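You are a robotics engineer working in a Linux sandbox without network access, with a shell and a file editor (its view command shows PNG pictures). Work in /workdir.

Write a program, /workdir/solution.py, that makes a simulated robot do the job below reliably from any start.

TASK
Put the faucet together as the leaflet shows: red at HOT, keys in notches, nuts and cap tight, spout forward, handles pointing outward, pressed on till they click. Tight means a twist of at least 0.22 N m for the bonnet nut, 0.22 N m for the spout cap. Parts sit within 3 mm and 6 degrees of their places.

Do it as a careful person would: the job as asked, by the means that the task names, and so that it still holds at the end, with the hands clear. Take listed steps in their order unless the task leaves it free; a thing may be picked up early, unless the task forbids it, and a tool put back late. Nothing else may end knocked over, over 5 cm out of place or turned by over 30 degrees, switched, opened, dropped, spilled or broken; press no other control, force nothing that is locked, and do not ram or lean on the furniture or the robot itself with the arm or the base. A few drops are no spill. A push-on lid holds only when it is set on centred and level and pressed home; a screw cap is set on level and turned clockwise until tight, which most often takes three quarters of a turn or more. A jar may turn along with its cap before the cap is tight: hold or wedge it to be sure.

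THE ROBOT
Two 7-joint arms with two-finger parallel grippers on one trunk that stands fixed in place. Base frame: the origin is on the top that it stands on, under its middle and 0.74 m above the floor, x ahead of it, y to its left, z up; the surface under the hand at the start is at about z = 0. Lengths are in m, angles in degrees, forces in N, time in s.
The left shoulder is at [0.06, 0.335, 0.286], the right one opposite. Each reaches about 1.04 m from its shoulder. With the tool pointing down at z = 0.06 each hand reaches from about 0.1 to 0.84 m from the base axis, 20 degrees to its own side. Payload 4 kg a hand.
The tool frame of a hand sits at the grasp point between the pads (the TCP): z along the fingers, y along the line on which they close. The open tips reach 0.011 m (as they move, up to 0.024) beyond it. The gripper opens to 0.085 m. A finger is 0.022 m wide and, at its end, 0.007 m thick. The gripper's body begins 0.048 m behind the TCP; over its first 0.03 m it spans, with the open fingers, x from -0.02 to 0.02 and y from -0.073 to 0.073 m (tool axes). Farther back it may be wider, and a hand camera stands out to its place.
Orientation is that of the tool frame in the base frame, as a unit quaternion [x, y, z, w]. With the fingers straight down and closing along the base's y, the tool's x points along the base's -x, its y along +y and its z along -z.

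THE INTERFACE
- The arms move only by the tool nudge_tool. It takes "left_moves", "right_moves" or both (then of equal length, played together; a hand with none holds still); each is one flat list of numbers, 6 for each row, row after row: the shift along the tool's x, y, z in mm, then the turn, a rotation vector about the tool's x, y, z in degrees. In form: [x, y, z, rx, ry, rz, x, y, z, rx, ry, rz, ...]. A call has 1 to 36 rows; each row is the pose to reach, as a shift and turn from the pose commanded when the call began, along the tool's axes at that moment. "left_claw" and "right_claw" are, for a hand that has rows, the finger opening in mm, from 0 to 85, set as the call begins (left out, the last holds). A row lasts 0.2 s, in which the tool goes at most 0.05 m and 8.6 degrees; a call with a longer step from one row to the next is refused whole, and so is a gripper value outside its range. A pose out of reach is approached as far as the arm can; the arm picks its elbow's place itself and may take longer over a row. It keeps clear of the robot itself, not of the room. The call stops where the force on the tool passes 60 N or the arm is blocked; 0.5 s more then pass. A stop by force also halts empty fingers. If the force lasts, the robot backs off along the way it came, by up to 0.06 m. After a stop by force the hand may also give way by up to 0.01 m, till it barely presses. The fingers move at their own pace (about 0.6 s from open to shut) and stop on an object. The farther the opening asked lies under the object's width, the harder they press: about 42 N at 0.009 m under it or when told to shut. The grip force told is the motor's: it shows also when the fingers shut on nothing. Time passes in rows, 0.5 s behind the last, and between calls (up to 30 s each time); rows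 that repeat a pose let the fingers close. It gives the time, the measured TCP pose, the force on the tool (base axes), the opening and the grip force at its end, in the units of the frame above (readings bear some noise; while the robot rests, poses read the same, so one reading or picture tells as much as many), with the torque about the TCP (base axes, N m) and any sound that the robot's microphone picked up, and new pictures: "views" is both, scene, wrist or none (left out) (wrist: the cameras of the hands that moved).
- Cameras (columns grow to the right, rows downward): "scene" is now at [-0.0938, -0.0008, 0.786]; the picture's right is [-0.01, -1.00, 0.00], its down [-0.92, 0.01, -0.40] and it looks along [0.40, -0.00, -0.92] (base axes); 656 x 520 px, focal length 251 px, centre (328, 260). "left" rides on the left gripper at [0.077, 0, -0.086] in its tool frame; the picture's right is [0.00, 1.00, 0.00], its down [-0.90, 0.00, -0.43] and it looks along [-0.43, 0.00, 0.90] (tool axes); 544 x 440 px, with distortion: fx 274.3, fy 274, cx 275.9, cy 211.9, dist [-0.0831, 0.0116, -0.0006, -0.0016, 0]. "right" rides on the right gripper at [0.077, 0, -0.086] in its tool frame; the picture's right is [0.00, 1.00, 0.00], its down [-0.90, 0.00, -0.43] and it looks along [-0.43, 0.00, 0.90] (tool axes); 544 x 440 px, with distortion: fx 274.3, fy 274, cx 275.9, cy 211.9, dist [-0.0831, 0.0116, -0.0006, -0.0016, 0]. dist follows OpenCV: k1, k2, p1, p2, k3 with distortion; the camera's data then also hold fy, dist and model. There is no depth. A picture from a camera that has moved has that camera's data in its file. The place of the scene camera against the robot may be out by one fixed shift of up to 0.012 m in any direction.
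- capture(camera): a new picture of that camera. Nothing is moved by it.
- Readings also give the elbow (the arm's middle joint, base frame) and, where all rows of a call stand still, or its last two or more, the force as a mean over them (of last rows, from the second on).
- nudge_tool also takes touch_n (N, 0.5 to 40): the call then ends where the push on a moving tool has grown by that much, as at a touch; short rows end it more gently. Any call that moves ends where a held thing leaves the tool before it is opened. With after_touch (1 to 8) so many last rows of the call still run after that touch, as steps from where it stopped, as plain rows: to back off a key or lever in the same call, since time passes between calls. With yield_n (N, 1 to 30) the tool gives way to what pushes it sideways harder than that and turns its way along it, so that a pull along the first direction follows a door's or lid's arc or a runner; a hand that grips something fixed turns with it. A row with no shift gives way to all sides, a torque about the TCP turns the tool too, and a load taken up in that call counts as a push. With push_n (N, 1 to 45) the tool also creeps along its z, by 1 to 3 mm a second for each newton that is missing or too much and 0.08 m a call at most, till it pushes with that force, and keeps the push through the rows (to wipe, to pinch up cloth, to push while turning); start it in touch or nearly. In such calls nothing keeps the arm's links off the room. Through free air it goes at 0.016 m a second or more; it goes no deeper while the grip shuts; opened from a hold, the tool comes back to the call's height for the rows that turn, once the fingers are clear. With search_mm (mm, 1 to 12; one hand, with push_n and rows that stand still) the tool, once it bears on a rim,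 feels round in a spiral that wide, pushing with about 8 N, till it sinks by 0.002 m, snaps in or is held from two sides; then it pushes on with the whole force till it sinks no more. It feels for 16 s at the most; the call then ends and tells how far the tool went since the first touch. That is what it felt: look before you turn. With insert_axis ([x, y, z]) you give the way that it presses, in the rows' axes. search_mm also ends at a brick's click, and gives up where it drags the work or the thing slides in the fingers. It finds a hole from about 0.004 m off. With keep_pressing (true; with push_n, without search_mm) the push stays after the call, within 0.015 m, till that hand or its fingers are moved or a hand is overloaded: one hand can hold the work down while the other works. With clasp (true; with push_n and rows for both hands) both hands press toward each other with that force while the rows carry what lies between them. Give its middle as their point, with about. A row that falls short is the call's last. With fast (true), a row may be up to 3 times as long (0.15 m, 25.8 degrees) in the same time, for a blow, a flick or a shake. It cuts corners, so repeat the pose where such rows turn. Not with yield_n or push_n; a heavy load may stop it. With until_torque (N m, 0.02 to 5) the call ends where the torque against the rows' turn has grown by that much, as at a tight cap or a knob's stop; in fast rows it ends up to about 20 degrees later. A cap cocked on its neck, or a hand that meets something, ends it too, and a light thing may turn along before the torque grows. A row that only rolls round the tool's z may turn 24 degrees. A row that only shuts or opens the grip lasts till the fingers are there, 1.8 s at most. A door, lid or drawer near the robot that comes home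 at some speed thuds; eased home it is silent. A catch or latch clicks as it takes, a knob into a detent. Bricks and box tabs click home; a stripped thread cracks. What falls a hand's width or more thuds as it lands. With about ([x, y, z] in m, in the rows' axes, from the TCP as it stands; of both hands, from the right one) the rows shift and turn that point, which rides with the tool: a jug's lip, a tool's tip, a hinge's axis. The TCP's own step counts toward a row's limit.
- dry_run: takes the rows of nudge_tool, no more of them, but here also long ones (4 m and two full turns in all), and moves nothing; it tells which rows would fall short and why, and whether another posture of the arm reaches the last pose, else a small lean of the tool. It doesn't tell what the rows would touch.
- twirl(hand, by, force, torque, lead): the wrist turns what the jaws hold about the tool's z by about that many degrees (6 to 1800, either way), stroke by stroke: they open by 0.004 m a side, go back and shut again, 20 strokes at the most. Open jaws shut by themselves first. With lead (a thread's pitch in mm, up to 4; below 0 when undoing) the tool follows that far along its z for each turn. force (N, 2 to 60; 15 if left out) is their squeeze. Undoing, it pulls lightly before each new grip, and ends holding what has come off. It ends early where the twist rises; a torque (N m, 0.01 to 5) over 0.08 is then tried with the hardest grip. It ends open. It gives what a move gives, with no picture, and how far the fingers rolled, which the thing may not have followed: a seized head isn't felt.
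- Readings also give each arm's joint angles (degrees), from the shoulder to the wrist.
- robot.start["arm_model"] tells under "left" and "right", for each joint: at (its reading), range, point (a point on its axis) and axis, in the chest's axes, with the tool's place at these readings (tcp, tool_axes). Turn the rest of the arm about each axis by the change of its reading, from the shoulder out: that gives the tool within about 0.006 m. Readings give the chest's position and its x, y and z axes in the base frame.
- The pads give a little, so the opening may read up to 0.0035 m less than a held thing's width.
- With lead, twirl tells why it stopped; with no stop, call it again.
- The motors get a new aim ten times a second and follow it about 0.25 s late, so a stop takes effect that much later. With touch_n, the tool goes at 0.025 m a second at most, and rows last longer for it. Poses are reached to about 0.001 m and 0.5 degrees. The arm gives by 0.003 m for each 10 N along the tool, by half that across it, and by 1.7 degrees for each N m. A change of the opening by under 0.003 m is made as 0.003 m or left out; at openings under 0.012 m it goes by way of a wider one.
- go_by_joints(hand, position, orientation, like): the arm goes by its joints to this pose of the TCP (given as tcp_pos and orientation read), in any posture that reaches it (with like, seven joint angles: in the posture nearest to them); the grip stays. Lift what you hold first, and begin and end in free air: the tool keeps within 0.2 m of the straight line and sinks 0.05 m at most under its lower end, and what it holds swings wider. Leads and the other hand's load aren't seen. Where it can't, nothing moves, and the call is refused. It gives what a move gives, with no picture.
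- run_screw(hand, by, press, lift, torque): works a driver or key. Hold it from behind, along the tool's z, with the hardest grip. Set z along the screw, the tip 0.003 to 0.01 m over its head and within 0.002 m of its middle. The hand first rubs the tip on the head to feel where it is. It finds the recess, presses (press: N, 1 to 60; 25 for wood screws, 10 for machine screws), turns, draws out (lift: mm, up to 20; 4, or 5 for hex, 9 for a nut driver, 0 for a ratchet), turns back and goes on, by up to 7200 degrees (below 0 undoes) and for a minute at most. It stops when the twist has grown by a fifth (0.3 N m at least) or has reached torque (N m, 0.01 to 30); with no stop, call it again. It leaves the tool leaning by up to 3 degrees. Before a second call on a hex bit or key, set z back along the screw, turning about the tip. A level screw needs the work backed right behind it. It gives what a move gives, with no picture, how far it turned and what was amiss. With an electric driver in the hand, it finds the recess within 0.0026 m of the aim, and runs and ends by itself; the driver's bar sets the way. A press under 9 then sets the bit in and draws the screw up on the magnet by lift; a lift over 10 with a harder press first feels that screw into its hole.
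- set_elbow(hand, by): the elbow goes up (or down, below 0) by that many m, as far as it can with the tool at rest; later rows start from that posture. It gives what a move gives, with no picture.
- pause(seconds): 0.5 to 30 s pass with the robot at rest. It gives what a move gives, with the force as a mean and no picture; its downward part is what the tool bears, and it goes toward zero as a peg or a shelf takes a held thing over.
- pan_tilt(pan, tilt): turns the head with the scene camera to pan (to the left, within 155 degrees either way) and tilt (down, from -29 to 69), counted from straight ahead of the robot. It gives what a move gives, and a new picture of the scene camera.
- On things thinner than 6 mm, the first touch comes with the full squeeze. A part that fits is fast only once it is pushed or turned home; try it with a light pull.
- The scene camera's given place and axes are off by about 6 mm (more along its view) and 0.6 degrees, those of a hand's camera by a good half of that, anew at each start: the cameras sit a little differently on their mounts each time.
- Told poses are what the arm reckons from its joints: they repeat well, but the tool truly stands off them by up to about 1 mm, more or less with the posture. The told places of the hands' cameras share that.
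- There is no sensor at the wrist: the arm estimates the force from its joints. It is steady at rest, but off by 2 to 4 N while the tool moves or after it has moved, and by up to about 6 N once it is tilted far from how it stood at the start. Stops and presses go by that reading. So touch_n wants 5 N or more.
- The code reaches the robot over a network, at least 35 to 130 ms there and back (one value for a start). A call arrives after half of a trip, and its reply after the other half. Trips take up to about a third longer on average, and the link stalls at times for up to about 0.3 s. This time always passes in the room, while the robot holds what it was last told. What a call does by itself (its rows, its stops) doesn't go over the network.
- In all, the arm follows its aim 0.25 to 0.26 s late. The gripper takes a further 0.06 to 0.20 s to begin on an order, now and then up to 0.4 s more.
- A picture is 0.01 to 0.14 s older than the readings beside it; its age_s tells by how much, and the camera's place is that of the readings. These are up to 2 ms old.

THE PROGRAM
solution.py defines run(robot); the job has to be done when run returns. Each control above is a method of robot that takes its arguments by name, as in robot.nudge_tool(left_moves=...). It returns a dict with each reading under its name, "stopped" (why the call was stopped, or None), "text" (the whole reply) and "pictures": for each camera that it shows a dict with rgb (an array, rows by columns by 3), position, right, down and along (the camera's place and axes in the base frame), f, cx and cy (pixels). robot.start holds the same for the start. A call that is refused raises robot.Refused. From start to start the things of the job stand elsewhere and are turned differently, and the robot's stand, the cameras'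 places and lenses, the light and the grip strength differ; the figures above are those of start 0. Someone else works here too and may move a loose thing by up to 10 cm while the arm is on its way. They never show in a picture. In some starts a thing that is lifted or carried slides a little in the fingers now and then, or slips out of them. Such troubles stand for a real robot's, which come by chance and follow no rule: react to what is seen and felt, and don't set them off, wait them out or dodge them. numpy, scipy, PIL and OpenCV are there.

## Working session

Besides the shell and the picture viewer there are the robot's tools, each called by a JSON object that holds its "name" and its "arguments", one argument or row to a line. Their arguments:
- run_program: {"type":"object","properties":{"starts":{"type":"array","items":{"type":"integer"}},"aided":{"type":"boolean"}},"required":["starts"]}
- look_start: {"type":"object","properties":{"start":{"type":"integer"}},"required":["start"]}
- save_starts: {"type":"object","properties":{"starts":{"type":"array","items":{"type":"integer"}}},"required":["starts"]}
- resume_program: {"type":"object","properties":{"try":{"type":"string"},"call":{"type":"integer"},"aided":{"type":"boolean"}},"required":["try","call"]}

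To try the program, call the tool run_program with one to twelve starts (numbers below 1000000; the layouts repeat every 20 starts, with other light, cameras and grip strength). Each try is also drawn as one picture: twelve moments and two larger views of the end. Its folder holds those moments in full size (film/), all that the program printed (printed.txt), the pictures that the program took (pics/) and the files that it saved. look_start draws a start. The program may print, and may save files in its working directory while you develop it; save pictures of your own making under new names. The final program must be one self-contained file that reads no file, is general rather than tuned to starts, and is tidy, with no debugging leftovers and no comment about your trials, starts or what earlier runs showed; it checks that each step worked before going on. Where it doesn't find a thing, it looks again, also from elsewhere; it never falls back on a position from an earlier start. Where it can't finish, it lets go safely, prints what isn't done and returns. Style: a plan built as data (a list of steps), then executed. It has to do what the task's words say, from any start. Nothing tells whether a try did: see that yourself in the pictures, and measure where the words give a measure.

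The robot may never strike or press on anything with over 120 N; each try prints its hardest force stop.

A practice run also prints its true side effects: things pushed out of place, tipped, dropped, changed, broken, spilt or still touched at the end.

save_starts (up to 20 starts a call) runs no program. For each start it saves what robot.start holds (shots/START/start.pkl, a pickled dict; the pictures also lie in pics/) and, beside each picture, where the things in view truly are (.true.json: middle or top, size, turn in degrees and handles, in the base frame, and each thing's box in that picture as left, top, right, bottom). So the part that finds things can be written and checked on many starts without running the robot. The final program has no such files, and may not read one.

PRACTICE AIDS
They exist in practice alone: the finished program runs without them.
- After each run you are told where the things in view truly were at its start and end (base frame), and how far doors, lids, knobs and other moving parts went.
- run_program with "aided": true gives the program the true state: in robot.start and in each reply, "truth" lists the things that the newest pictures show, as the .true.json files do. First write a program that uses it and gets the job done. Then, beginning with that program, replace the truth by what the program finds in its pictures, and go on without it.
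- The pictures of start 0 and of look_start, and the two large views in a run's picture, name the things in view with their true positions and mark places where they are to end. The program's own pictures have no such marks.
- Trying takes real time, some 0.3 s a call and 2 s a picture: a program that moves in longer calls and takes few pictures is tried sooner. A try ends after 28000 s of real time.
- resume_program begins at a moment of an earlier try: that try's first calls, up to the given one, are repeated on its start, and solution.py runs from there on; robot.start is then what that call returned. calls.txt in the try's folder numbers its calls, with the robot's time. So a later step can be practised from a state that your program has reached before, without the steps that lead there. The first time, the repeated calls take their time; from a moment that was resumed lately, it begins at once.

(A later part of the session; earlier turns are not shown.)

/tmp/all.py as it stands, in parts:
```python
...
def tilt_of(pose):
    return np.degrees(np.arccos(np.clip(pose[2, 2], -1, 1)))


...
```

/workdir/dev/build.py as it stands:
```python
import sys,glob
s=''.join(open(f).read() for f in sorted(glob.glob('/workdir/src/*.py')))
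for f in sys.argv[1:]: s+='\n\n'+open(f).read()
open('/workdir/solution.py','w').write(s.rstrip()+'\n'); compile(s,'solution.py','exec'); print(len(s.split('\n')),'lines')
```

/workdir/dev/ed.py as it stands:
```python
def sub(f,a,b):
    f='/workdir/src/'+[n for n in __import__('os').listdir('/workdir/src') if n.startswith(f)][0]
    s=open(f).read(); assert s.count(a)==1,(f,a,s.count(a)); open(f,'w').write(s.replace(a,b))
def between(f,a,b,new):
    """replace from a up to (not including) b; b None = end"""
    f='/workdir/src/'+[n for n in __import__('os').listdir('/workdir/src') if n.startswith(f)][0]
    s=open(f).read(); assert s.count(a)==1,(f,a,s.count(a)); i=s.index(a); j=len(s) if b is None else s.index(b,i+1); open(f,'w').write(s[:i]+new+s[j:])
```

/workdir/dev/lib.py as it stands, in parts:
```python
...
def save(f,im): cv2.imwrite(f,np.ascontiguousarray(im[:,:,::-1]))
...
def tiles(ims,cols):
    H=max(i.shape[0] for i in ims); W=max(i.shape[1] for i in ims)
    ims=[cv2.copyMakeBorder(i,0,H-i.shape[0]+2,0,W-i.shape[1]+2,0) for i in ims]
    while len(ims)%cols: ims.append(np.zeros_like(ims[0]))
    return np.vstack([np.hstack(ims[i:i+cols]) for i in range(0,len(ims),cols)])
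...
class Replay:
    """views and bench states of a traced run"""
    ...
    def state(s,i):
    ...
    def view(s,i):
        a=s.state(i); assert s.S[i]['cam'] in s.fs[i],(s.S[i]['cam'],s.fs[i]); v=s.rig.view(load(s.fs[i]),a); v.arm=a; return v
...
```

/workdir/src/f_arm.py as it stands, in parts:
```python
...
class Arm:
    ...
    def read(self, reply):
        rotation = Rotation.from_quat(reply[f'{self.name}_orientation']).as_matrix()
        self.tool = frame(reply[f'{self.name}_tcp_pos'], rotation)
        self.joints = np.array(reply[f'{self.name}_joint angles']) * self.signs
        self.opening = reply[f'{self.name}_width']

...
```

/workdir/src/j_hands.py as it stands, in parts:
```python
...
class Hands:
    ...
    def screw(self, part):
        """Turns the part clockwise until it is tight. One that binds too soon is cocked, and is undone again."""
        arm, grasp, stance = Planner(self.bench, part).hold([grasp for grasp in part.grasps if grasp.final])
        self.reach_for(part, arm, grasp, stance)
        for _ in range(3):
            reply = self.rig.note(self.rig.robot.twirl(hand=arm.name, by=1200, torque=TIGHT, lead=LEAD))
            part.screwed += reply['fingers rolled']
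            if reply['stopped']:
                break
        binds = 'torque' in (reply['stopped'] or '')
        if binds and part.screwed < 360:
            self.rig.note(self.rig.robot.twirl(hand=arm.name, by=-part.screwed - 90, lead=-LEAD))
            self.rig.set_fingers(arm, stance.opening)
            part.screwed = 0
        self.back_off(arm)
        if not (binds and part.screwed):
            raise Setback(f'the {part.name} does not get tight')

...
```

View /workdir/runs/021_start311/film.png

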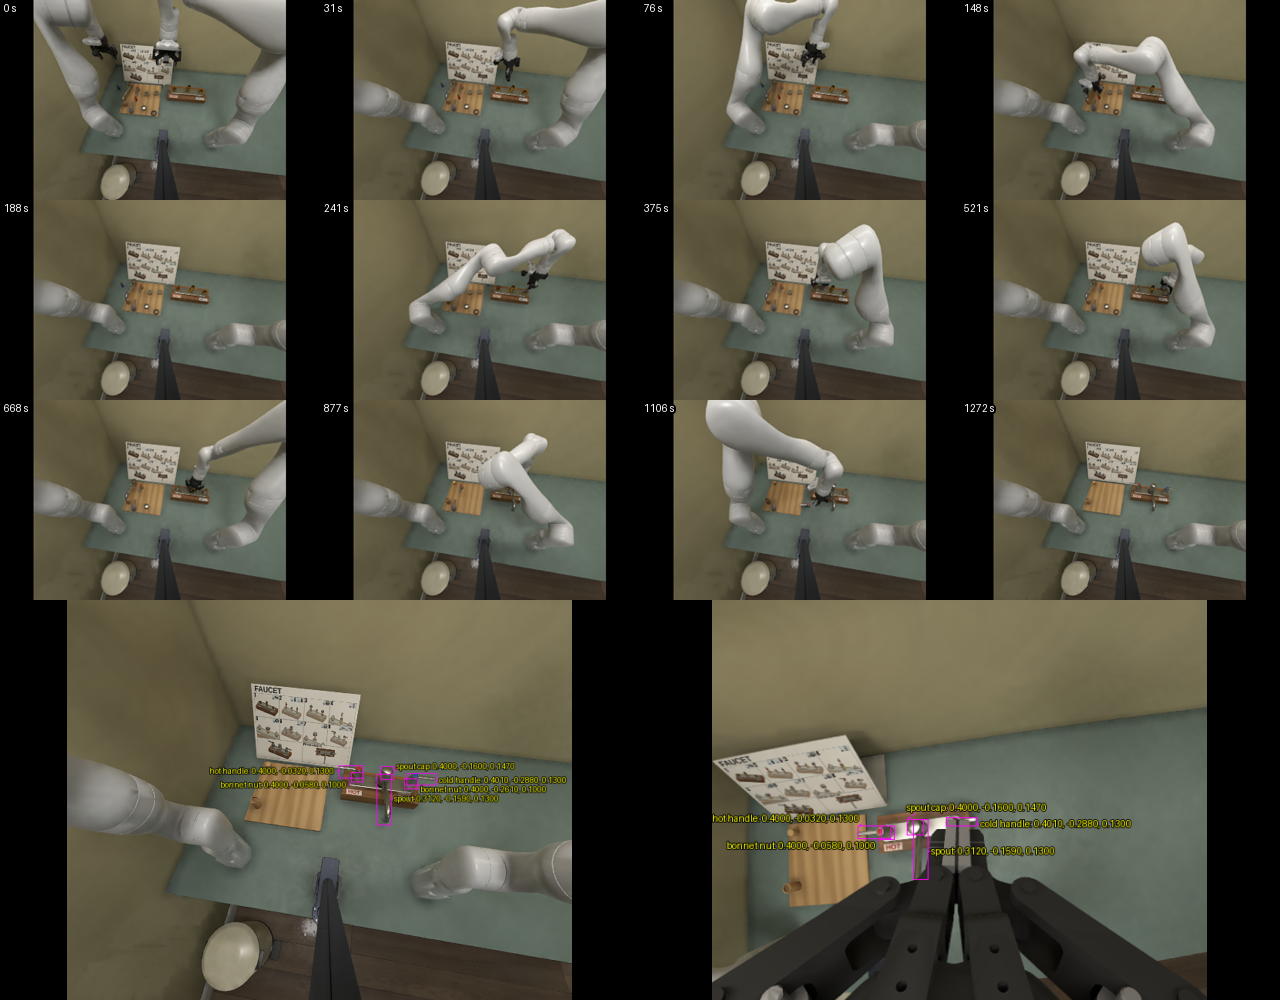

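```bash
cd /workdir && cat > /tmp/t83.py <<'EOF'
import glob,re,numpy as np,os
tot=0
for d in sorted(glob.glob('/workdir/runs/0*')):
    if os.path.basename(d)[:3]<'016' or not os.path.exists(d+'/trace.txt'): continue
    cum=np.zeros(6); seq=[]; name=''
    def flush(end):
        global seq,tot
        if seq: tot+=1
        if len(seq)>1 or (seq and end!='ok'): print(os.path.basename(d)[:12].ljust(12),name[:9].ljust(9),end.ljust(6),' '.join(f'{h:.0f}({t:.0f}mm,{a:.0f}d)' for h,t,a in seq[:7]),len(seq))
        seq=[]
    for l in open(d+'/trace.txt'):
        if m:=re.search(r'inspect (.*?) v',l): flush('ok'); name=m[1]
        if 'closed' in l: cum=np.zeros(6)
        if m:=re.search(r'grip v.*?moved \[(.*?)\]',l): cum+=np.array(m[1].split(),float)
        if m:=re.search(r'lowered ([-\d.]+)',l): seq.append((float(m[1]),np.linalg.norm(cum[:3]),np.linalg.norm(cum[3:])))
        if 'SETBACK' in l: flush('NOGO' if 'not go on' in l else 'slip')
print(tot)
EOF
python3 /tmp/t83.py
```

```text
016_start12  red cartr ok     6(1mm,0d) 5(1mm,0d) 7(1mm,0d) 27(1mm,0d) 1(1mm,0d) 5
016_start12  blue cart slip   25(1mm,0d) 1
016_start12  blue cart NOGO   24(0mm,1d) 24(1mm,2d) 22(1mm,2d) 24(1mm,2d) 22(1mm,2d) 24(1mm,2d) 25(1mm,2d) 13
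016_start12  blue cart ok     25(1mm,1d) 25(1mm,1d) 23(1mm,1d) 25(1mm,1d) 24(1mm,1d) 25(1mm,1d) 25(1mm,1d) 9
016_start12  bonnet nu ok     19(1mm,0d) 4(1mm,0d) 2
016_start12  spout     ok     12(6mm,3d) -0(6mm,4d) 2
016_start12  spout cap ok     6(1mm,0d) 8(1mm,0d) 6(1mm,0d) 7(1mm,0d) 7(1mm,0d) 6(1mm,1d) 7(1mm,1d) 12
016_start12  red handl NOGO   16(2mm,1d) 18(2mm,1d) 18(1mm,1d) 16(2mm,1d) 18(1mm,1d) 18(2mm,1d) 11(14mm,10d) 13
016_start12  blue hand ok     22(1mm,1d) 8(21mm,7d) -0(1mm,1d) 3
016_start14  blue hand ok     18(1mm,0d) 19(1mm,1d) 18(1mm,1d) 0(1mm,1d) 4
016_start16  red cartr NOGO   7(1mm,0d) 7(1mm,0d) 7(1mm,0d) 7(1mm,1d) 7(2mm,1d) 7(2mm,1d) 7(2mm,1d) 7
016_start16  red cartr NOGO   8(1mm,1d) 8(1mm,1d) 8(1mm,1d) 8(1mm,1d) 8(2mm,1d) 8(1mm,0d) 8(2mm,1d) 7
016_start16  blue cart ok     23(1mm,2d) 24(1mm,0d) -1(1mm,6d) 3
016_start16  red handl ok     16(2mm,1d) 18(1mm,0d) -1(1mm,0d) 3
016_start4   spout cap ok     7(0mm,0d) 9(1mm,0d) 2(0mm,0d) 3
016_start4   red handl ok     18(1mm,0d) 19(1mm,0d) 17(1mm,0d) 19(1mm,0d) 18(1mm,0d) 18(1mm,0d) 19(1mm,1d) 9
016_start6   red cartr NOGO   6(2mm,0d) 7(2mm,0d) 23(2mm,0d) 24(2mm,0d) 7(1mm,0d) 24(2mm,0d) 6(2mm,0d) 10
017_start1   blue cart NOGO   8(1mm,0d) 8(1mm,0d) 8(1mm,0d) 8(1mm,0d) 8(1mm,0d) 8(1mm,0d) 8(2mm,1d) 7
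017_start19  blue cart slip   1(1mm,0d) 1
017_start8   blue cart NOGO   8(1mm,0d) 8(1mm,0d) 8(1mm,0d) 8(1mm,0d) 8(1mm,0d) 7(1mm,0d) 8(1mm,0d) 7
018_start110 bearing r ok     32(1mm,1d) 32(1mm,0d) 29(1mm,2d) -2(1mm,2d) 4
018_start110 blue hand NOGO   22(1mm,1d) 22(1mm,1d) 21(1mm,1d) 22(1mm,1d) 21(1mm,1d) 21(1mm,1d) 21(1mm,1d) 13
018_start113 spout     ok     35(10mm,9d) 1(15mm,12d) 2
018_start118 blue cart ok     20(6mm,5d) 0(0mm,1d) 2
020_start202 blue hand NOGO   25(1mm,0d) 17(9mm,7d) 16(7mm,8d) 17(9mm,7d) 17(9mm,7d) 24(1mm,0d) 17(9mm,7d) 13
020_start203 spout     ok     10(1mm,0d) 25(2mm,1d) 25(2mm,1d) 25(4mm,4d) 28(5mm,4d) 21(17mm,12d) -1(20mm,14d) 7
020_start204 bearing r ok     25(1mm,0d) -2(1mm,0d) 2
020_start206 spout     ok     37(7mm,6d) 62(7mm,6d) 3(8mm,7d) 3
020_start206 spout cap NOGO   26(4mm,4d) 26(5mm,4d) 26(5mm,4d) 26(4mm,3d) 22(1mm,0d) 26(5mm,4d) 22(1mm,0d) 13
020_start206 red handl ok     19(1mm,0d) 18(1mm,0d) 21(2mm,1d) 2(1mm,1d) 4
020_start212 red handl ok     17(1mm,0d) 16(1mm,0d) 17(1mm,0d) 17(1mm,0d) -1(1mm,0d) 5
021_start305 spout cap ok     4(1mm,0d) 1(4mm,0d) 2
021_start305 blue hand NOGO   16(11mm,10d) 15(11mm,9d) 17(10mm,10d) 16(10mm,10d) 15(10mm,9d) 16(10mm,9d) 15(11mm,6d) 13
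021_start311 red handl NOGO   20(1mm,1d) 21(2mm,1d) 18(2mm,1d) 20(1mm,1d) 15(8mm,8d) 16(11mm,2d) 16(8mm,3d) 13
021_start313 red handl ok     6(1mm,0d) 17(1mm,0d) -1(1mm,0d) 3
021_start313 blue hand ok     21(1mm,0d) 22(1mm,1d) 22(1mm,1d) 4(1mm,1d) 4
021_start314 blue hand ok     20(1mm,0d) 16(1mm,0d) -1(1mm,0d) 3
021_start319 bonnet nu ok     6(1mm,0d) 1(5mm,0d) 2
021_start319 blue hand slip   0(0mm,0d) 1
370
```

```bash
cd /workdir && python3 - <<'EOF'
exec(open('/workdir/dev/ed.py').read())
sub('j',"reply['fingers rolled']","reply.get('fingers rolled', 0)")
EOF
python3 dev/build.py dev/trace.py
```

```text
2257 lines
```

{"name": "run_program", "arguments": {
  "starts": [400,402,403,404,406,408,409,410,412]
}}

```text
start 400: the program ran to its end; ended at 2656 s after 595 calls; force stops 0; side effects: none; picture: runs/022_start400/film.png
truly, at the start (base frame, m): red cartridge middle [0.168, -0.235, 0.031], turned -60.0 degrees; blue cartridge middle [0.193, 0.121, 0.04], turned -6.0 degrees; bearing ring middle [0.17, -0.031, 0.013], turned 165.0 degrees; spout middle [0.261, 0.301, 0.032], turned 79.0 degrees; bonnet nut middle [0.377, 0.074, 0.021], turned -170.0 degrees; hot handle middle [0.366, 0.14, 0.026], turned 0.0 degrees; bonnet nut middle [0.323, 0.065, 0.021], turned 90.0 degrees; cold handle middle [0.1, 0.167, 0.013], turned -92.0 degrees; spout cap middle [0.262, 0.047, 0.026], turned -21.0 degrees; leaflet middle [0.544, 0.08, 0.133], turned -90.0 degrees; faucet body middle [0.35, -0.26, 0.071], turned -90.0 degrees; faucet parts board middle [0.285, 0.1, 0.031], turned -90.0 degrees
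truly, at the end (base frame, m): red cartridge middle [0.35, -0.161, 0.103], turned -87.0 degrees; blue cartridge middle [0.35, -0.36, 0.103], turned 88.0 degrees; bearing ring middle [0.35, -0.261, 0.076], turned 179.0 degrees; spout middle [0.261, -0.26, 0.13], turned -91.0 degrees; bonnet nut middle [0.349, -0.361, 0.1], turned 88.0 degrees; hot handle middle [0.405, 0.18, 0.021], turned -147.0 degrees; bonnet nut middle [0.349, -0.158, 0.1], turned 72.0 degrees; cold handle middle [0.1, 0.167, 0.013], turned -92.0 degrees; spout cap middle [0.349, -0.26, 0.147], turned -130.0 degrees; leaflet middle [0.544, 0.08, 0.133], turned -90.0 degrees; faucet parts board middle [0.285, 0.1, 0.031], turned -90.0 degrees
bonnet nut tight at COLD: the bonnet nut did not come along
bonnet nut tight at COLD: the bonnet nut has moved
red handle clicked on at HOT, outward: the right arm was stopped: stopped (right hand): the held thing left the tool; the commanded pose is now the measured one
red handle clicked on at HOT, outward: the red handle is not where it was
red handle clicked on at HOT, outward: the red handle is not in sight
red handle clicked on at HOT, outward: the red handle is not where it was
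red handle clicked on at HOT, outward: the red handle is not where it was
red handle clicked on at HOT, outward: the red handle is not in sight
red handle clicked on at HOT, outward: the red handle is not where it was
out of test time

start 402: the program ran to its end; ended at 1086 s after 370 calls; force stops 0; side effects: none; picture: runs/022_start402/film.png
truly, at the start (base frame, m): red cartridge middle [0.435, 0.463, 0.031], turned -40.0 degrees; blue cartridge middle [0.129, 0.153, 0.031], turned -141.0 degrees; diverter valve middle [0.252, 0.15, 0.029], turned -122.0 degrees; bearing ring middle [0.2, -0.036, 0.004], turned 73.0 degrees; spout middle [0.347, 0.378, 0.059], turned -90.0 degrees; bonnet nut middle [0.434, 0.242, 0.021], turned -70.0 degrees; hot handle middle [0.408, 0.304, 0.026], turned 0.0 degrees; bonnet nut middle [0.365, 0.229, 0.021], turned 90.0 degrees; cold handle middle [0.297, 0.299, 0.026], turned -14.0 degrees; spout cap middle [0.209, 0.202, 0.026], turned 68.0 degrees; faucet body middle [0.4, -0.11, 0.071], turned -90.0 degrees; leaflet middle [0.592, 0.216, 0.133], turned -90.0 degrees; faucet parts board middle [0.327, 0.263, 0.031], turned -90.0 degrees
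truly, at the end (base frame, m): bearing ring middle [0.401, -0.11, 0.076], turned 159.0 degrees; spout middle [0.312, -0.109, 0.13], turned -91.0 degrees; bonnet nut middle [0.4, -0.212, 0.1], turned -155.0 degrees; hot handle middle [0.399, 0.018, 0.13], turned -88.0 degrees; bonnet nut middle [0.4, -0.009, 0.1], turned 24.0 degrees; cold handle middle [0.4, -0.239, 0.13], turned 90.0 degrees; spout cap middle [0.4, -0.11, 0.147], turned 30.0 degrees
spout cap tight: the spout cap has moved
The faucet is put together.

start 403: the program ran to its end; ended at 1159 s after 396 calls; force stops 0; side effects: none; picture: runs/022_start403/film.png
truly, at the start (base frame, m): red cartridge middle [0.222, 0.103, 0.04], turned 105.0 degrees; blue cartridge middle [0.426, 0.021, 0.019], turned 176.0 degrees; diverter valve middle [0.294, 0.136, 0.029], turned -65.0 degrees; bearing ring middle [0.131, 0.105, 0.004], turned -32.0 degrees; spout middle [0.34, 0.396, 0.036], turned 30.0 degrees; bonnet nut middle [0.436, 0.178, 0.021], turned 56.0 degrees; hot handle middle [0.431, 0.252, 0.026], turned -23.0 degrees; bonnet nut middle [0.348, 0.145, 0.021], turned -73.0 degrees; cold handle middle [0.28, 0.24, 0.026], turned 0.0 degrees; spout cap middle [0.226, 0.161, 0.026], turned 102.0 degrees; faucet body middle [0.4, -0.16, 0.071], turned -90.0 degrees; faucet parts board middle [0.335, 0.2, 0.031], turned -90.0 degrees; leaflet middle [0.594, 0.18, 0.133], turned -90.0 degrees
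truly, at the end (base frame, m): bearing ring middle [0.4, -0.16, 0.076], turned -48.0 degrees; spout middle [0.311, -0.157, 0.13], turned -92.0 degrees; bonnet nut middle [0.4, -0.262, 0.1], turned -74.0 degrees; hot handle middle [0.4, -0.031, 0.13], turned -90.0 degrees; bonnet nut middle [0.4, -0.059, 0.1], turned -109.0 degrees; cold handle middle [0.399, -0.288, 0.13], turned 90.0 degrees; spout cap middle [0.4, -0.16, 0.147], turned 69.0 degrees
blue cartridge into COLD, key in the notch: the fingers missed the blue cartridge
The faucet is put together.

start 404: the program ran to its end; ended at 3034 s after 582 calls; force stops 0; side effects: none; picture: runs/022_start404/film.png
truly, at the start (base frame, m): red cartridge middle [0.355, 0.063, 0.04], turned 82.0 degrees; blue cartridge middle [0.275, 0.337, 0.031], turned -54.0 degrees; diverter valve middle [0.384, 0.344, 0.02], turned -117.0 degrees; bearing ring middle [0.181, -0.004, 0.012], turned 83.0 degrees; spout middle [0.306, 0.265, 0.059], turned -90.0 degrees; bonnet nut middle [0.399, 0.115, 0.021], turned 90.0 degrees; hot handle middle [0.366, 0.19, 0.026], turned 0.0 degrees; bonnet nut middle [0.307, 0.129, 0.021], turned -138.0 degrees; cold handle middle [0.015, 0.14, 0.017], turned 64.0 degrees; spout cap middle [0.213, 0.084, 0.026], turned 19.0 degrees; leaflet middle [0.544, 0.13, 0.133], turned -90.0 degrees; faucet parts board middle [0.285, 0.15, 0.031], turned -90.0 degrees; faucet body middle [0.35, -0.21, 0.071], turned -90.0 degrees
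truly, at the end (base frame, m): red cartridge middle [0.349, -0.11, 0.103], turned -90.0 degrees; blue cartridge middle [0.35, -0.31, 0.103], turned 91.0 degrees; diverter valve middle [0.384, 0.344, 0.02], turned -117.0 degrees; bearing ring middle [0.181, -0.004, 0.012], turned 83.0 degrees; spout middle [0.306, 0.265, 0.059], turned -90.0 degrees; bonnet nut middle [0.349, -0.108, 0.1], turned 9.0 degrees; hot handle middle [0.366, 0.19, 0.026], turned 0.0 degrees; bonnet nut middle [0.307, 0.129, 0.021], turned -138.0 degrees; cold handle middle [0.015, 0.14, 0.017], turned 64.0 degrees; spout cap middle [0.501, -0.182, 0.017], turned -45.0 degrees; leaflet middle [0.544, 0.13, 0.133], turned -90.0 degrees; faucet parts board middle [0.285, 0.15, 0.031], turned -90.0 degrees
bonnet nut tight at COLD: the bonnet nut is not where it was
bonnet nut tight at COLD: the bonnet nut does not go on
bonnet nut tight at COLD: the bonnet nut is not where it was
bonnet nut tight at COLD: the fingers missed the bonnet nut
bonnet nut tight at COLD: the bonnet nut is not where it was
bonnet nut tight at COLD: the bonnet nut is not in sight
bonnet nut tight at COLD: the fingers missed the bonnet nut
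bonnet nut tight at COLD: the bonnet nut is not where it was
bonnet nut tight at COLD: the bonnet nut is not in sight
out of test time

start 406: the program ran to its end; ended at 1881 s after 498 calls; force stops 0; side effects: none; picture: runs/022_start406/film.png
truly, at the start (base frame, m): red cartridge middle [0.521, 0.329, 0.031], turned -127.0 degrees; blue cartridge middle [0.456, 0.029, 0.04], turned -179.0 degrees; diverter valve middle [0.344, 0.27, 0.029], turned 32.0 degrees; bearing ring middle [0.145, 0.096, 0.004], turned 16.0 degrees; spout middle [0.496, 0.211, 0.059], turned -137.0 degrees; bonnet nut middle [0.361, 0.031, 0.021], turned 38.0 degrees; hot handle middle [0.483, 0.116, 0.026], turned -47.0 degrees; bonnet nut middle [0.398, 0.096, 0.021], turned 43.0 degrees; cold handle middle [0.389, 0.216, 0.026], turned -47.0 degrees; spout cap middle [0.278, 0.098, 0.026], turned -31.0 degrees; leaflet middle [0.582, -0.045, 0.133], turned -135.0 degrees; faucet parts board middle [0.398, 0.148, 0.031], turned -137.0 degrees; faucet body middle [0.205, -0.149, 0.071], turned -135.0 degrees
truly, at the end (base frame, m): bearing ring middle [0.205, -0.149, 0.076], turned -27.0 degrees; spout middle [0.143, -0.085, 0.13], turned -136.0 degrees; bonnet nut middle [0.277, -0.077, 0.1], turned -19.0 degrees; hot handle middle [0.295, -0.058, 0.13], turned -135.0 degrees; bonnet nut middle [0.133, -0.22, 0.1], turned 48.0 degrees; cold handle middle [0.113, -0.239, 0.13], turned 45.0 degrees; spout cap middle [0.205, -0.148, 0.147], turned -87.0 degrees
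bonnet nut tight at COLD: the left arm was stopped: stopped (left hand): the held thing left the tool; the commanded pose is now the measured one
spout cap tight: the left arm was stopped: stopped (left hand): the held thing left the tool; the commanded pose is now the measured one
red handle clicked on at HOT, outward: the right arm was stopped: stopped (right hand): the held thing left the tool; the commanded pose is now the measured one
red handle clicked on at HOT, outward: the red handle is not in sight
The faucet is put together.

start 408: the program ran to its end; ended at 1059 s after 335 calls; force stops 0; side effects: none; picture: runs/022_start408/film.png
truly, at the start (base frame, m): red cartridge middle [0.137, 0.167, 0.031], turned 146.0 degrees; blue cartridge middle [0.222, 0.074, 0.031], turned 19.0 degrees; diverter valve middle [0.435, 0.448, 0.02], turned 15.0 degrees; bearing ring middle [0.184, 0.296, 0.011], turned -104.0 degrees; spout middle [0.356, 0.365, 0.059], turned -90.0 degrees; bonnet nut middle [0.435, 0.209, 0.021], turned 45.0 degrees; hot handle middle [0.44, 0.287, 0.026], turned 0.0 degrees; bonnet nut middle [0.356, 0.166, 0.021], turned 34.0 degrees; cold handle middle [0.28, 0.29, 0.026], turned 0.0 degrees; spout cap middle [0.235, 0.153, 0.026], turned 99.0 degrees; faucet body middle [0.4, -0.11, 0.071], turned -90.0 degrees; leaflet middle [0.598, 0.208, 0.133], turned -90.0 degrees; faucet parts board middle [0.335, 0.25, 0.031], turned -90.0 degrees
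truly, at the end (base frame, m): bearing ring middle [0.401, -0.11, 0.076], turned -98.0 degrees; spout middle [0.312, -0.109, 0.13], turned -91.0 degrees; bonnet nut middle [0.4, -0.211, 0.1], turned 7.0 degrees; hot handle middle [0.4, 0.018, 0.13], turned -90.0 degrees; bonnet nut middle [0.4, -0.008, 0.1], turned 26.0 degrees; cold handle middle [0.4, -0.238, 0.13], turned 90.0 degrees; spout cap middle [0.4, -0.11, 0.147], turned 19.0 degrees
The faucet is put together.

start 409: the program ran to its end; ended at 1164 s after 385 calls; force stops 0; side effects: none; picture: runs/022_start409/film.png
truly, at the start (base frame, m): red cartridge middle [0.333, -0.035, 0.012], turned 2.0 degrees; blue cartridge middle [0.362, 0.048, 0.04], turned -140.0 degrees; diverter valve middle [0.125, -0.06, 0.02], turned -86.0 degrees; bearing ring middle [0.25, 0.126, 0.013], turned 146.0 degrees; spout middle [0.337, 0.269, 0.059], turned -88.0 degrees; bonnet nut middle [0.418, 0.119, 0.021], turned -121.0 degrees; hot handle middle [0.399, 0.196, 0.026], turned 2.0 degrees; bonnet nut middle [0.339, 0.143, 0.021], turned 98.0 degrees; cold handle middle [0.263, 0.192, 0.026], turned 2.0 degrees; spout cap middle [0.268, 0.054, 0.026], turned 62.0 degrees; faucet body middle [0.4, -0.21, 0.071], turned -90.0 degrees; faucet parts board middle [0.319, 0.154, 0.031], turned -88.0 degrees; leaflet middle [0.587, 0.062, 0.133], turned -88.0 degrees
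truly, at the end (base frame, m): red cartridge middle [0.4, -0.111, 0.103], turned -93.0 degrees; bearing ring middle [0.4, -0.211, 0.076], turned 140.0 degrees; spout middle [0.311, -0.21, 0.13], turned -90.0 degrees; bonnet nut middle [0.4, -0.108, 0.1], turned 160.0 degrees; hot handle middle [0.401, -0.082, 0.13], turned -90.0 degrees; bonnet nut middle [0.4, -0.311, 0.1], turned 58.0 degrees; cold handle middle [0.4, -0.338, 0.13], turned 90.0 degrees; spout cap middle [0.4, -0.21, 0.147], turned 44.0 degrees
spout cap tight: the spout cap has moved
The faucet is put together.

start 410: the program ran to its end; ended at 1099 s after 362 calls; force stops 0; side effects: none; picture: runs/022_start410/film.png
truly, at the start (base frame, m): red cartridge middle [0.117, 0.018, 0.031], turned -100.0 degrees; blue cartridge middle [0.43, 0.357, 0.031], turned 171.0 degrees; diverter valve middle [0.176, -0.115, 0.02], turned 98.0 degrees; bearing ring middle [0.378, -0.014, 0.009], turned -3.0 degrees; spout middle [0.356, 0.265, 0.059], turned -90.0 degrees; bonnet nut middle [0.454, 0.068, 0.021], turned -55.0 degrees; hot handle middle [0.416, 0.19, 0.026], turned 0.0 degrees; bonnet nut middle [0.385, 0.116, 0.021], turned 4.0 degrees; cold handle middle [0.291, 0.15, 0.026], turned -13.0 degrees; spout cap middle [0.208, 0.124, 0.026], turned 93.0 degrees; faucet body middle [0.4, -0.21, 0.071], turned -90.0 degrees; leaflet middle [0.594, 0.13, 0.133], turned -90.0 degrees; faucet parts board middle [0.335, 0.15, 0.031], turned -90.0 degrees
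truly, at the end (base frame, m): bearing ring middle [0.401, -0.21, 0.076], turned 15.0 degrees; spout middle [0.312, -0.209, 0.13], turned -91.0 degrees; bonnet nut middle [0.4, -0.108, 0.1], turned -131.0 degrees; hot handle middle [0.4, -0.081, 0.13], turned -90.0 degrees; bonnet nut middle [0.4, -0.311, 0.1], turned -133.0 degrees; cold handle middle [0.4, -0.338, 0.13], turned 90.0 degrees; spout cap middle [0.4, -0.21, 0.147], turned 74.0 degrees
bearing ring over the post: the left hand met something on its way to the bearing ring
blue handle clicked on at COLD, outward: the blue handle is not where it was
The faucet is put together.

start 412: the program ran to its end; ended at 1155 s after 393 calls; force stops 0; side effects: none; picture: runs/022_start412/film.png
truly, at the start (base frame, m): red cartridge middle [0.301, 0.072, 0.04], turned 120.0 degrees; blue cartridge middle [0.462, 0.021, 0.04], turned -52.0 degrees; bearing ring middle [0.256, -0.127, 0.004], turned 132.0 degrees; spout middle [0.356, 0.265, 0.059], turned -90.0 degrees; bonnet nut middle [0.448, 0.083, 0.021], turned 41.0 degrees; hot handle middle [0.416, 0.19, 0.026], turned 0.0 degrees; bonnet nut middle [0.326, 0.171, 0.021], turned 65.0 degrees; cold handle middle [0.197, 0.224, 0.026], turned -63.0 degrees; spout cap middle [0.233, 0.105, 0.026], turned -105.0 degrees; faucet body middle [0.4, -0.21, 0.071], turned -90.0 degrees; leaflet middle [0.594, 0.13, 0.133], turned -90.0 degrees; faucet parts board middle [0.335, 0.15, 0.031], turned -90.0 degrees
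truly, at the end (base frame, m): spout middle [0.312, -0.209, 0.13], turned -91.0 degrees; bonnet nut middle [0.4, -0.109, 0.1], turned -27.0 degrees; hot handle middle [0.4, -0.081, 0.13], turned -90.0 degrees; bonnet nut middle [0.4, -0.312, 0.1], turned 76.0 degrees; cold handle middle [0.4, -0.338, 0.13], turned 90.0 degrees; spout cap middle [0.4, -0.21, 0.147], turned -128.0 degrees
spout cap tight: the right arm was stopped: stopped (right hand): the held thing left the tool; the commanded pose is now the measured one
spout cap tight: the right arm was stopped: stopped (right hand): the held thing left the tool; the commanded pose is now the measured one
The faucet is put together.
```

```bash
cd /workdir; grep -v "socket\|nudge_tool stopped in row\| grip v\|lowered" runs/022_start404/trace.txt | cut -c1-150 | head -150
```

```text
   0.0 #0 FIND THE FAUCET AND ITS PARTS [wall 3 cpu 2 rss 113]
  95.4 #27     rummage blue handle v10 v9 [215. 261.  24.] 0.27 
  95.4 #27     rummage blue handle v2 v1 v5 [432.  16.  15.] 0.56 
  95.4 #27     rummage blue handle v2 v8 v4 [ 274.5 -208.    15. ] 0.35 
 140.0 #34   found; missing [] v12 cpu 193
 140.0 #34 RED CARTRIDGE INTO HOT, KEY IN THE NOTCH [wall 746 cpu 193 rss 343]
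 153.3 #38   inspect red cartridge v13 v14 0.68 at [356.2  60.7   9.5] tilt 0  
 153.3 #38   move left final cost 3.4 lean 0>0 open 34
 175.8 #43   confirm v15 0.73 
 181.2 #46   closed 9.5/10.0
 208.6 #59   inspect red cartridge v17 v18 0.64 at [ 350.4 -109.5   72.6] tilt 0 NOKEY 
 208.6 #59 BLUE CARTRIDGE INTO COLD, KEY IN THE NOTCH [wall 844 cpu 202 rss 343]
 225.0 #64   inspect blue cartridge v19 v20 0.78 at [274.7 337.4  -0.2] tilt 0  
 225.0 #64   move right final cost 3.8 lean 0>0 open 34
 248.4 #70   confirm v21 0.72 
 253.6 #73   closed 10.1/10.0
 286.6 #87   inspect blue cartridge v23 v24 0.69 at [ 350.2 -313.3   72. ] tilt 0 NOKEY 
 286.6 #87 BONNET NUT TIGHT AT HOT [wall 943 cpu 208 rss 343]
 296.3 #92   inspect bonnet nut v25 v26 0.70 at [399.8 114.3   9.2] tilt 0  
 296.3 #92   move right final cost 3.4 lean 0>0 open 62
 303.1 #95   confirm v27 0.64 
 309.0 #98   closed 38.5/38.5
 330.3 #111   inspect bonnet nut v29 v30 0.74 at [ 350.9 -108.8   92.4] tilt 0  
 335.0 #114   confirm v31 0.76 
 405.6 #117     twirl None  970.0
 431.4 #118     twirl the twist at the wrist rose to the torque asked for  119.0
 433.1 #119 BONNET NUT TIGHT AT COLD [wall 1195 cpu 213 rss 343]
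 442.4 #124     rummage bonnet nut v33 v32 [212.4  80.5  21. ] 0.45 
 455.4 #128     rummage bonnet nut v35 v34 v33 v32 [212.4  80.5  21. ] 0.48 
 455.4 #128 SETBACK the bonnet nut is not where it was
 496.7 #140   found; missing [] v40 cpu 244
 513.0 #144     rummage bonnet nut v42 v41 [213.3  83.1  21. ] 0.52 
 513.0 #144   inspect bonnet nut v41 v42 0.50 at [212.5  86.7  15.6] tilt 9  
 513.0 #144   move right final cost 3.6 lean 9>0 open 62
 527.6 #147   confirm v43 0.38 
 533.5 #150   closed 40.9/38.5
 629.9 #205 SETBACK the bonnet nut does not go on
 662.9 #220   found; missing [] v60 cpu 273
 672.4 #225     rummage bonnet nut v62 v61 [ 499.9 -180.    12. ] 0.43 
 688.5 #229     rummage bonnet nut v64 v63 v62 v61 [ 499.9 -180.    12. ] 0.42 
 688.5 #229 SETBACK the bonnet nut is not where it was
 731.8 #239     rummage bonnet nut v69 v68 v66 [ 499.1 -186.6   15. ] 0.47 
 756.4 #243     rummage bonnet nut v71 v70 v66 [ 355.9 -217.5  120. ] 0.36 
 780.3 #247     rummage bonnet nut v71 v70 v72 [ 332.7 -206.   155. ] 0.39 
 804.1 #251     rummage bonnet nut v75 v74 v70 [ 371.1 -352.    55. ] 0.54 
 830.2 #255     rummage bonnet nut v75 v74 v76 [ 330.5 -320.6  120. ] 0.55 
 854.9 #260     rummage bonnet nut v78 v79 v68 [ 322.1 -168.8   60. ] 0.46 
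 854.9 #260     rummage bonnet nut v74 v76 v77 [ 113.5 -397.    15. ] 0.16 
 854.9 #260     rummage bonnet nut v75 v74 v78 [ 302.5 -316.5   67. ] 0.46 
 854.9 #260     rummage bonnet nut v75 v74 v78 [ 334. -285.   87.] 0.48 
 894.5 #265     rummage bonnet nut v80 v81 v69 [ 502.  -183.5   15. ] 0.41 
 894.5 #265     rummage bonnet nut v74 v75 v76 [ 309.5 -551.    15. ] 0.14 
 894.5 #265     rummage bonnet nut v76 v77 [ 222.  -547.5   15. ] 0.06 
 922.4 #267     rummage bonnet nut v82 v74 v76 [ 134.5 -407.5   15. ] 0.29 
 922.4 #267     rummage bonnet nut v82 v74 v76 [ 232.5 -400.5   15. ] 0.08 
 922.4 #267     rummage bonnet nut v78 v75 v79 [ 350.2 -211.8  110.7] 0.41 
 955.2 #269     rummage bonnet nut v78 v83 v67 [320.  -50.5  15. ] 0.47 
 955.2 #269     rummage bonnet nut v83 v78 v66 [386.5  -8.5  15. ] 0.24 
 955.2 #269     rummage bonnet nut v83 v72 v66 [306.   -8.5  15. ] 0.13 
 991.6 #272     rummage bonnet nut v84 v83 [432.   47.5  15. ] 0.27 
 991.6 #272     rummage bonnet nut v84 v83 [432.  86.  15.] 0.29 
 991.6 #272     rummage bonnet nut v84 v83 [432. 163.  15.] 0.26 
1024.4 #274     rummage bonnet nut v84 v85 [432. 205.  15.] 0.17 
1024.4 #274     rummage bonnet nut v81 v69 v80 [421.5 -96.   15. ] 0.30 
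1024.4 #274     rummage bonnet nut v85 v83 v72 [306.   -8.5  15. ] 0.24 
1061.6 #277     rummage bonnet nut v78 v85 v67 [295.5 -43.5  15. ] 0.19 
1061.6 #277     rummage bonnet nut v85 v86 v83 [239.5 -12.   15. ] 0.36 
1061.6 #277     rummage bonnet nut v86 v83 [344.5 177.   24. ] 0.44 
1104.2 #282     rummage bonnet nut v85 v86 v83 [383. 135.  24.] 0.32 
1104.2 #282     rummage bonnet nut v87 v84 v85 [432. 121.  15.] 0.43 
1104.2 #282     rummage bonnet nut v81 v69 v80 [ 421.5 -148.5   15. ] 0.45 
1139.2 #285     rummage bonnet nut v84 v87 v85 [432.   26.5  15. ] 0.47 
1139.2 #285     rummage bonnet nut v85 v86 v83 [369.  110.5  24. ] 0.25 
1139.2 #285     rummage bonnet nut v88 v86 v83 [344.5 177.   24. ] 0.30 
1180.0 #289     rummage bonnet nut v85 v86 v83 [264. -12.  15.] 0.34 
1180.0 #289     rummage bonnet nut v85 v86 v83 [288.5  96.5  24. ] 0.56 
1180.0 #289     rummage bonnet nut v85 v89 v72 [138.   19.5  15. ] 0.17 
1223.3 #294     rummage bonnet nut v79 v78 v71 [ 299.  -169.5   67. ] 0.40 
1223.3 #294     rummage bonnet nut v90 v87 v84 [435.5 135.   15. ] 0.56 
1223.3 #294     rummage bonnet nut v89 v86 [229.  166.5  24. ] 0.16 
1260.4 #299     rummage bonnet nut v81 v69 v80 [ 418.  -169.5   15. ] 0.53 
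1260.4 #299   found; missing [] v92 cpu 789
1296.6 #304     rummage bonnet nut v94 v93 [ 385.3 -198.9   99.5] 0.49 
1296.6 #304   inspect bonnet nut v93 v94 0.53 at [ 342.4 -220.5   91.7] tilt 90  
1296.6 #304   move right to [ 500. -180.    0.] tilt 0 cost 8.8 lean 46>45 open 62
1320.3 #309   confirm v95 0.25 
1329.3 #314 SETBACK the fingers missed the bonnet nut
1355.9 #325     rummage bonnet nut v99 v100 v97 [ 499.2 -186.8   15. ] 0.39 
1376.9 #329     rummage bonnet nut v98 v101 v102 [ 336.5 -207.   140. ] 0.53 
1376.9 #329   found; missing [] v102 cpu 833
1400.1 #333     rummage bonnet nut v104 v103 [ 356.1 -207.7   84. ] 0.50 
1400.1 #333 SETBACK the bonnet nut is not where it was
1435.3 #345     rummage bonnet nut v108 v109 v106 [ 499.5 -187.4   15. ] 0.38 
1455.6 #349     rummage bonnet nut v106 v110 v111 [ 336.6 -206.3  140. ] 0.39 
1481.7 #353     rummage bonnet nut v112 v113 v107 [ 370.8 -352.    55. ] 0.40 
1504.0 #357     rummage bonnet nut v112 v113 v107 [ 330.3 -320.6  120. ] 0.41 
1504.0 #357     rummage bonnet nut v113 v112 v114 [ 117. -397.   15.] 0.34 
1504.0 #357     rummage bonnet nut v113 v112 v114 [ 204.5 -481.    15. ] 0.12 
1504.0 #357     rummage bonnet nut v112 v107 v106 [ 274.5 -204.5   15. ] 0.32 
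1542.8 #361     rummage bonnet nut v117 v116 v108 [ 498.5 -180.    15. ] 0.41 
1542.8 #361     rummage bonnet nut v112 v115 v107 [ 337.5 -278.    87. ] 0.50 
1542.8 #361     rummage bonnet nut v112 v113 v107 [ 306. -327.   67.] 0.32 
1577.7 #363     rummage bonnet nut v116 v112 v107 [ 271.  -204.5   15. ] 0.19 
1577.7 #363     rummage bonnet nut v107 v116 v112 [ 239.5 -176.5   15. ] 0.29 
1577.7 #363     rummage bonnet nut v112 v107 v113 [ 267.5 -278.    15. ] 0.38 
1612.6 #366     rummage bonnet nut v119 v106 v109 [425. 121.  24.] 0.30 
1612.6 #366     rummage bonnet nut v117 v116 v108 [418.  -99.5  15. ] 0.41 
1612.6 #366     rummage bonnet nut v112 v115 v109 [ 350.2 -211.8  110.7] 0.35 
1645.2 #368     rummage bonnet nut v112 v114 v113 [ 176.5 -271.    15. ] 0.19 
1645.2 #368     rummage bonnet nut v106 v110 v109 [ 350.1 -110.2  110.4] 0.57 
1645.2 #368     rummage bonnet nut v112 v113 v115 [ 350.2 -313.4  110.9] 0.55 
1677.9 #370     rummage bonnet nut v112 v107 v115 [ 274.5 -229.    15. ] 0.26 
1677.9 #370     rummage bonnet nut v116 v117 v118 [ 586.  -484.5   15. ] 0.10 
1677.9 #370     rummage bonnet nut v112 v114 v113 [  96. -278.   15.] 0.29 
1730.0 #375     rummage bonnet nut v122 v114 [   5. -404.   15.] 0.16 
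1760.5 #381     rummage bonnet nut v119 v123 v120 [432.  79.  15.] 0.45 
1760.5 #381     rummage bonnet nut v123 v119 v120 [428.5 121.   24. ] 0.52 
1760.5 #381     rummage bonnet nut v123 v119 [432.  229.5  15. ] 0.53 
1801.0 #386     rummage bonnet nut v124 v114 v115 [ 313.  -547.5   15. ] 0.02 
1832.3 #390     rummage bonnet nut v120 v125 [215.  264.5  24. ] 0.32 
1832.3 #390     rummage bonnet nut v121 v125 [-86. -26.  15.] 0.48 
1867.6 #395     rummage bonnet nut v120 v126 [285.  306.5  15. ] 0.44 
1867.6 #395     rummage bonnet nut v119 v123 v108 [428.5   2.   24. ] 0.41 
1867.6 #395     rummage bonnet nut v123 v126 v119 [432. 254.  15.] 0.52 
1910.1 #400     rummage bonnet nut v127 v112 v113 [ 166.  -372.5   15. ] 0.09 
1910.1 #400     rummage bonnet nut v127 v122 v113 [ 110. -390.   15.] 0.30 
1910.1 #400     rummage bonnet nut v122 v127 v114 [   8.5 -365.5   15. ] 0.58 
1953.6 #405     rummage bonnet nut v127 v122 [ -61.5 -414.5   15. ] 0.15 
1953.6 #405     rummage bonnet nut v128 v123 [495.  362.5  15. ] 0.41 
1985.9 #408     rummage bonnet nut v125 v121 v129 [-89.5  26.5  15. ] 0.23 
1985.9 #408     rummage bonnet nut v125 v121 v129 [-96.5  68.5  15. ] 0.28 
2018.2 #410   found; missing ['bonnet nut'] v130 cpu 1321
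2018.2 #410 SETBACK the bonnet nut is not in sight
2049.3 #422     rummage bonnet nut v134 v135 [ 499.4 -187.1   15. ] 0.41 
2068.5 #426     rummage bonnet nut v137 v136 [ 353.8 -216.   125. ] 0.45 
2086.9 #430   found; missing [] v139 cpu 1362
2110.2 #437     rummage bonnet nut v141 v140 [ 308.7 -300.3   64. ] 0.57 
2110.2 #437   inspect bonnet nut v140 v141 0.57 at [ 315.1 -303.9   67.7] tilt 89  
2110.2 #437   move left to [ 212.  -120.    19.7] tilt 90 cost 5.6 lean 6>0 open 62
2140.1 #444   confirm v142 0.44 
2148.6 #449 SETBACK the fingers missed the bonnet nut
2170.4 #457   found; missing [] v145 cpu 1381
2177.7 #461     rummage bonnet nut v147 v146 [ 303.1 -303.2   68. ] 0.34 
2195.5 #465     rummage bonnet nut v149 v148 v147 v146 [ 303.1 -303.2   68. ] 0.28 
2195.5 #465 SETBACK the bonnet nut is not where it was
2244.1 #477     rummage bonnet nut v153 v154 v152 [ 499.1 -187.1   15. ] 0.43 
2267.4 #481     rummage bonnet nut v155 v156 v154 [ 354.9 -217.4  120. ] 0.34 
2289.0 #485     rummage bonnet nut v155 v156 v151 [ 331.8 -205.9  155. ] 0.36 
2316.0 #489     rummage bonnet nut v160 v159 v152 [ 370.8 -352.    55. ] 0.47 
2341.1 #493     rummage bonnet nut v159 v160 v156 [ 330.3 -320.6  120. ] 0.52 
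```

```bash
cd /workdir && awk '/RED HANDLE/{f=1} f' runs/022_start400/trace.txt | grep -v "socket\|nudge_tool stopped in row\| grip v\|lowered" | cut -c1-150 | head -90
```

```text
1262.4 #380 RED HANDLE CLICKED ON AT HOT, OUTWARD [wall 2648 cpu 524 rss 410]
1272.6 #384   inspect red handle v103 v104 0.67 at [393.4 139.9   9. ] tilt 0  
1272.6 #384   move right final cost 3.1 lean 0>0 open 37
1280.7 #387   confirm v105 0.67 
1286.1 #390   closed 12.9/12.7
1289.5 #392     go_by_joints stopped (right hand): the held thing left the tool; the commanded pose  
1289.5 #392 SETBACK the right arm was stopped: stopped (right hand): the held thing left the tool; the commanded pose is now the measured one
1313.6 #403   found; missing [] v110 cpu 546
1334.6 #407 SETBACK the red handle is not where it was
1363.1 #418     rummage red handle v117 v116 v115 [396.5 179.   15. ] 0.49 
1400.0 #422     rummage red handle v117 v118 v119 [358.7  69.2  15. ] 0.27 
1400.0 #422     rummage red handle v117 v116 v118 [383.  166.5  24. ] 0.53 
1400.0 #422     rummage red handle v114 v115 [488. 338.  15.] 0.20 
1400.0 #422     rummage red handle v118 v114 [204.5 219.   24. ] 0.30 
1438.0 #426     rummage red handle v120 v116 v121 [432. 184.  15.] 0.55 
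1438.0 #426     rummage red handle v118 v119 v120 [432. -40.  15.] 0.53 
1472.0 #428     rummage red handle v121 v117 v120 [383.  166.5  24. ] 0.55 
1504.0 #430     rummage red handle v123 v120 v116 [565. 345.  15.] 0.34 
1592.9 #438     rummage red handle v123 v127 v125 [586. 317.  15.] 0.47 
1722.2 #453     rummage red handle v131 v123 [138.  138.5  15. ] 0.56 
1722.2 #453     rummage red handle v131 v115 v118 [204.5 222.5  24. ] 0.28 
1760.7 #456     rummage red handle v132 v130 v129 [ 509. -180.   15.] -0.01 
1760.7 #456     rummage red handle v132 v130 [ 477.5 -232.5   15. ] 0.24 
1800.5 #460     rummage red handle v133 v132 v129 [ 561.5 -222.    15. ] 0.25 
1800.5 #460     rummage red handle v133 v130 [ 432. -306.   15.] 0.36 
1833.4 #462   found; missing ['red handle'] v134 cpu 1098
1833.4 #462 SETBACK the red handle is not in sight
1867.5 #474     rummage red handle v138 v139 v136 [396.1 178.9  15. ] 0.52 
1867.5 #474     rummage red handle v136 v137 [418.  -99.5  15. ] 0.49 
1867.5 #474   found; missing [] v139 cpu 1162
1918.1 #481     rummage red handle v141 v140 [ 453.2 -107.6   75.1] 0.59 
1951.1 #486     rummage red handle v143 v142 v141 v140 [ 453.2 -107.6   75.1] 0.55 
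1951.1 #486 SETBACK the red handle is not where it was
2004.8 #496   found; missing [] v148 cpu 1226
2026.7 #500 SETBACK the red handle is not where it was
2055.6 #511     rummage red handle v154 v155 v152 [389.4 176.6  15. ] 0.52 
2055.6 #511     rummage red handle v155 v154 v153 [211.5 219.   24. ] 0.20 
2055.6 #511     rummage red handle v154 v153 v152 [432. -40.  15.] 0.53 
2055.6 #511     rummage red handle v153 v152 [393.5 -50.5  24. ] 0.23 
2093.7 #515     rummage red handle v157 v155 v156 [386.5 166.5  24. ] 0.54 
2093.7 #515     rummage red handle v156 v154 v157 [432.  180.5  15. ] 0.50 
2093.7 #515     rummage red handle v156 v157 v155 [533.5 348.5  15. ] 0.13 
2127.2 #517     rummage red handle v156 v154 v158 [432. -40.  15.] 0.54 
2127.2 #517     rummage red handle v153 v152 [320.  -50.5  24. ] 0.39 
2159.1 #519     rummage red handle v156 v159 v154 [540.5 310.   15. ] 0.50 
2159.1 #519     rummage red handle v159 v156 v158 [540.5 348.5  15. ] 0.04 
2464.8 #559     rummage red handle v169 v163 v160 [390.  -92.5  15. ] 0.40 
2464.8 #559     rummage red handle v169 v165 v163 [239.5 -54.   15. ] 0.24 
2464.8 #559     rummage red handle v169 v163 v160 [323.5 -54.   15. ] 0.26 
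2508.3 #563   found; missing ['red handle'] v170 cpu 1724
2508.3 #563 SETBACK the red handle is not in sight
2541.9 #574   found; missing [] v175 cpu 1740
2556.1 #578 SETBACK the red handle is not where it was
2584.2 #589     rummage red handle v181 v182 v179 [389.2 176.8  15. ] 0.50 
2584.2 #589     rummage red handle v181 v182 [530.  341.5  15. ] 0.12 
2584.2 #589     rummage red handle v182 v181 v180 [211.5 215.5  24. ] 0.22 
2584.2 #589     rummage red handle v181 v180 v179 [432. -40.  15.] 0.53 
2622.3 #593     rummage red handle v184 v182 v183 [386.5 166.5  24. ] 0.54 
2622.3 #593     rummage red handle v183 v181 v184 [432. 184.  15.] 0.52 
2622.3 #593     rummage red handle v183 v181 v184 [530. 345.  15.] 0.20 
2655.8 #595     rummage red handle v183 v181 v185 [432. -40.  15.] 0.55 
2655.8 #595 out of test time
2655.8 #595 END wall 5411 cpu 1928 {'go_by_joints': [243.0, 1745.0, 1986.0], 'pan_tilt': [10.0, 18.0, 12.0], 'capture': [176.0, 215.0, 0.0], 'nudge_to
```

```bash
cd /workdir && cat > /tmp/t84.py <<'EOF'
exec(open('/workdir/dev/lib.py').read())
R=Replay('022_start404')
ims=[]
R.state(13)
for p in R.b.parts: print(p.name,(p.centre*1000).round(),round(tilt_of(p.pose)))
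for i in (9,10,11,12,32,33):
    v=R.view(i); im=v.rgb.copy(); cv2.putText(im,str(i),(5,20),0,.7,(255,255,0),2); ims.append(im)
save('/tmp/o.png',tiles(ims,3))
EOF
python3 /tmp/t84.py
```

```text
spout [308. 263.  57.] 0
red handle [368. 188.  26.] 0
blue handle [ 15. 140.  17.] 0
red cartridge [356.  59.  39.] 0
blue cartridge [274. 336.  30.] 0
spout cap [308. 126.  26.] 0
bonnet nut [400. 113.  21.] 0
bonnet nut [212.  80.  21.] 0
bearing ring [181.  -6.  13.] 0
diverter [385. 341.  20.] 0
```

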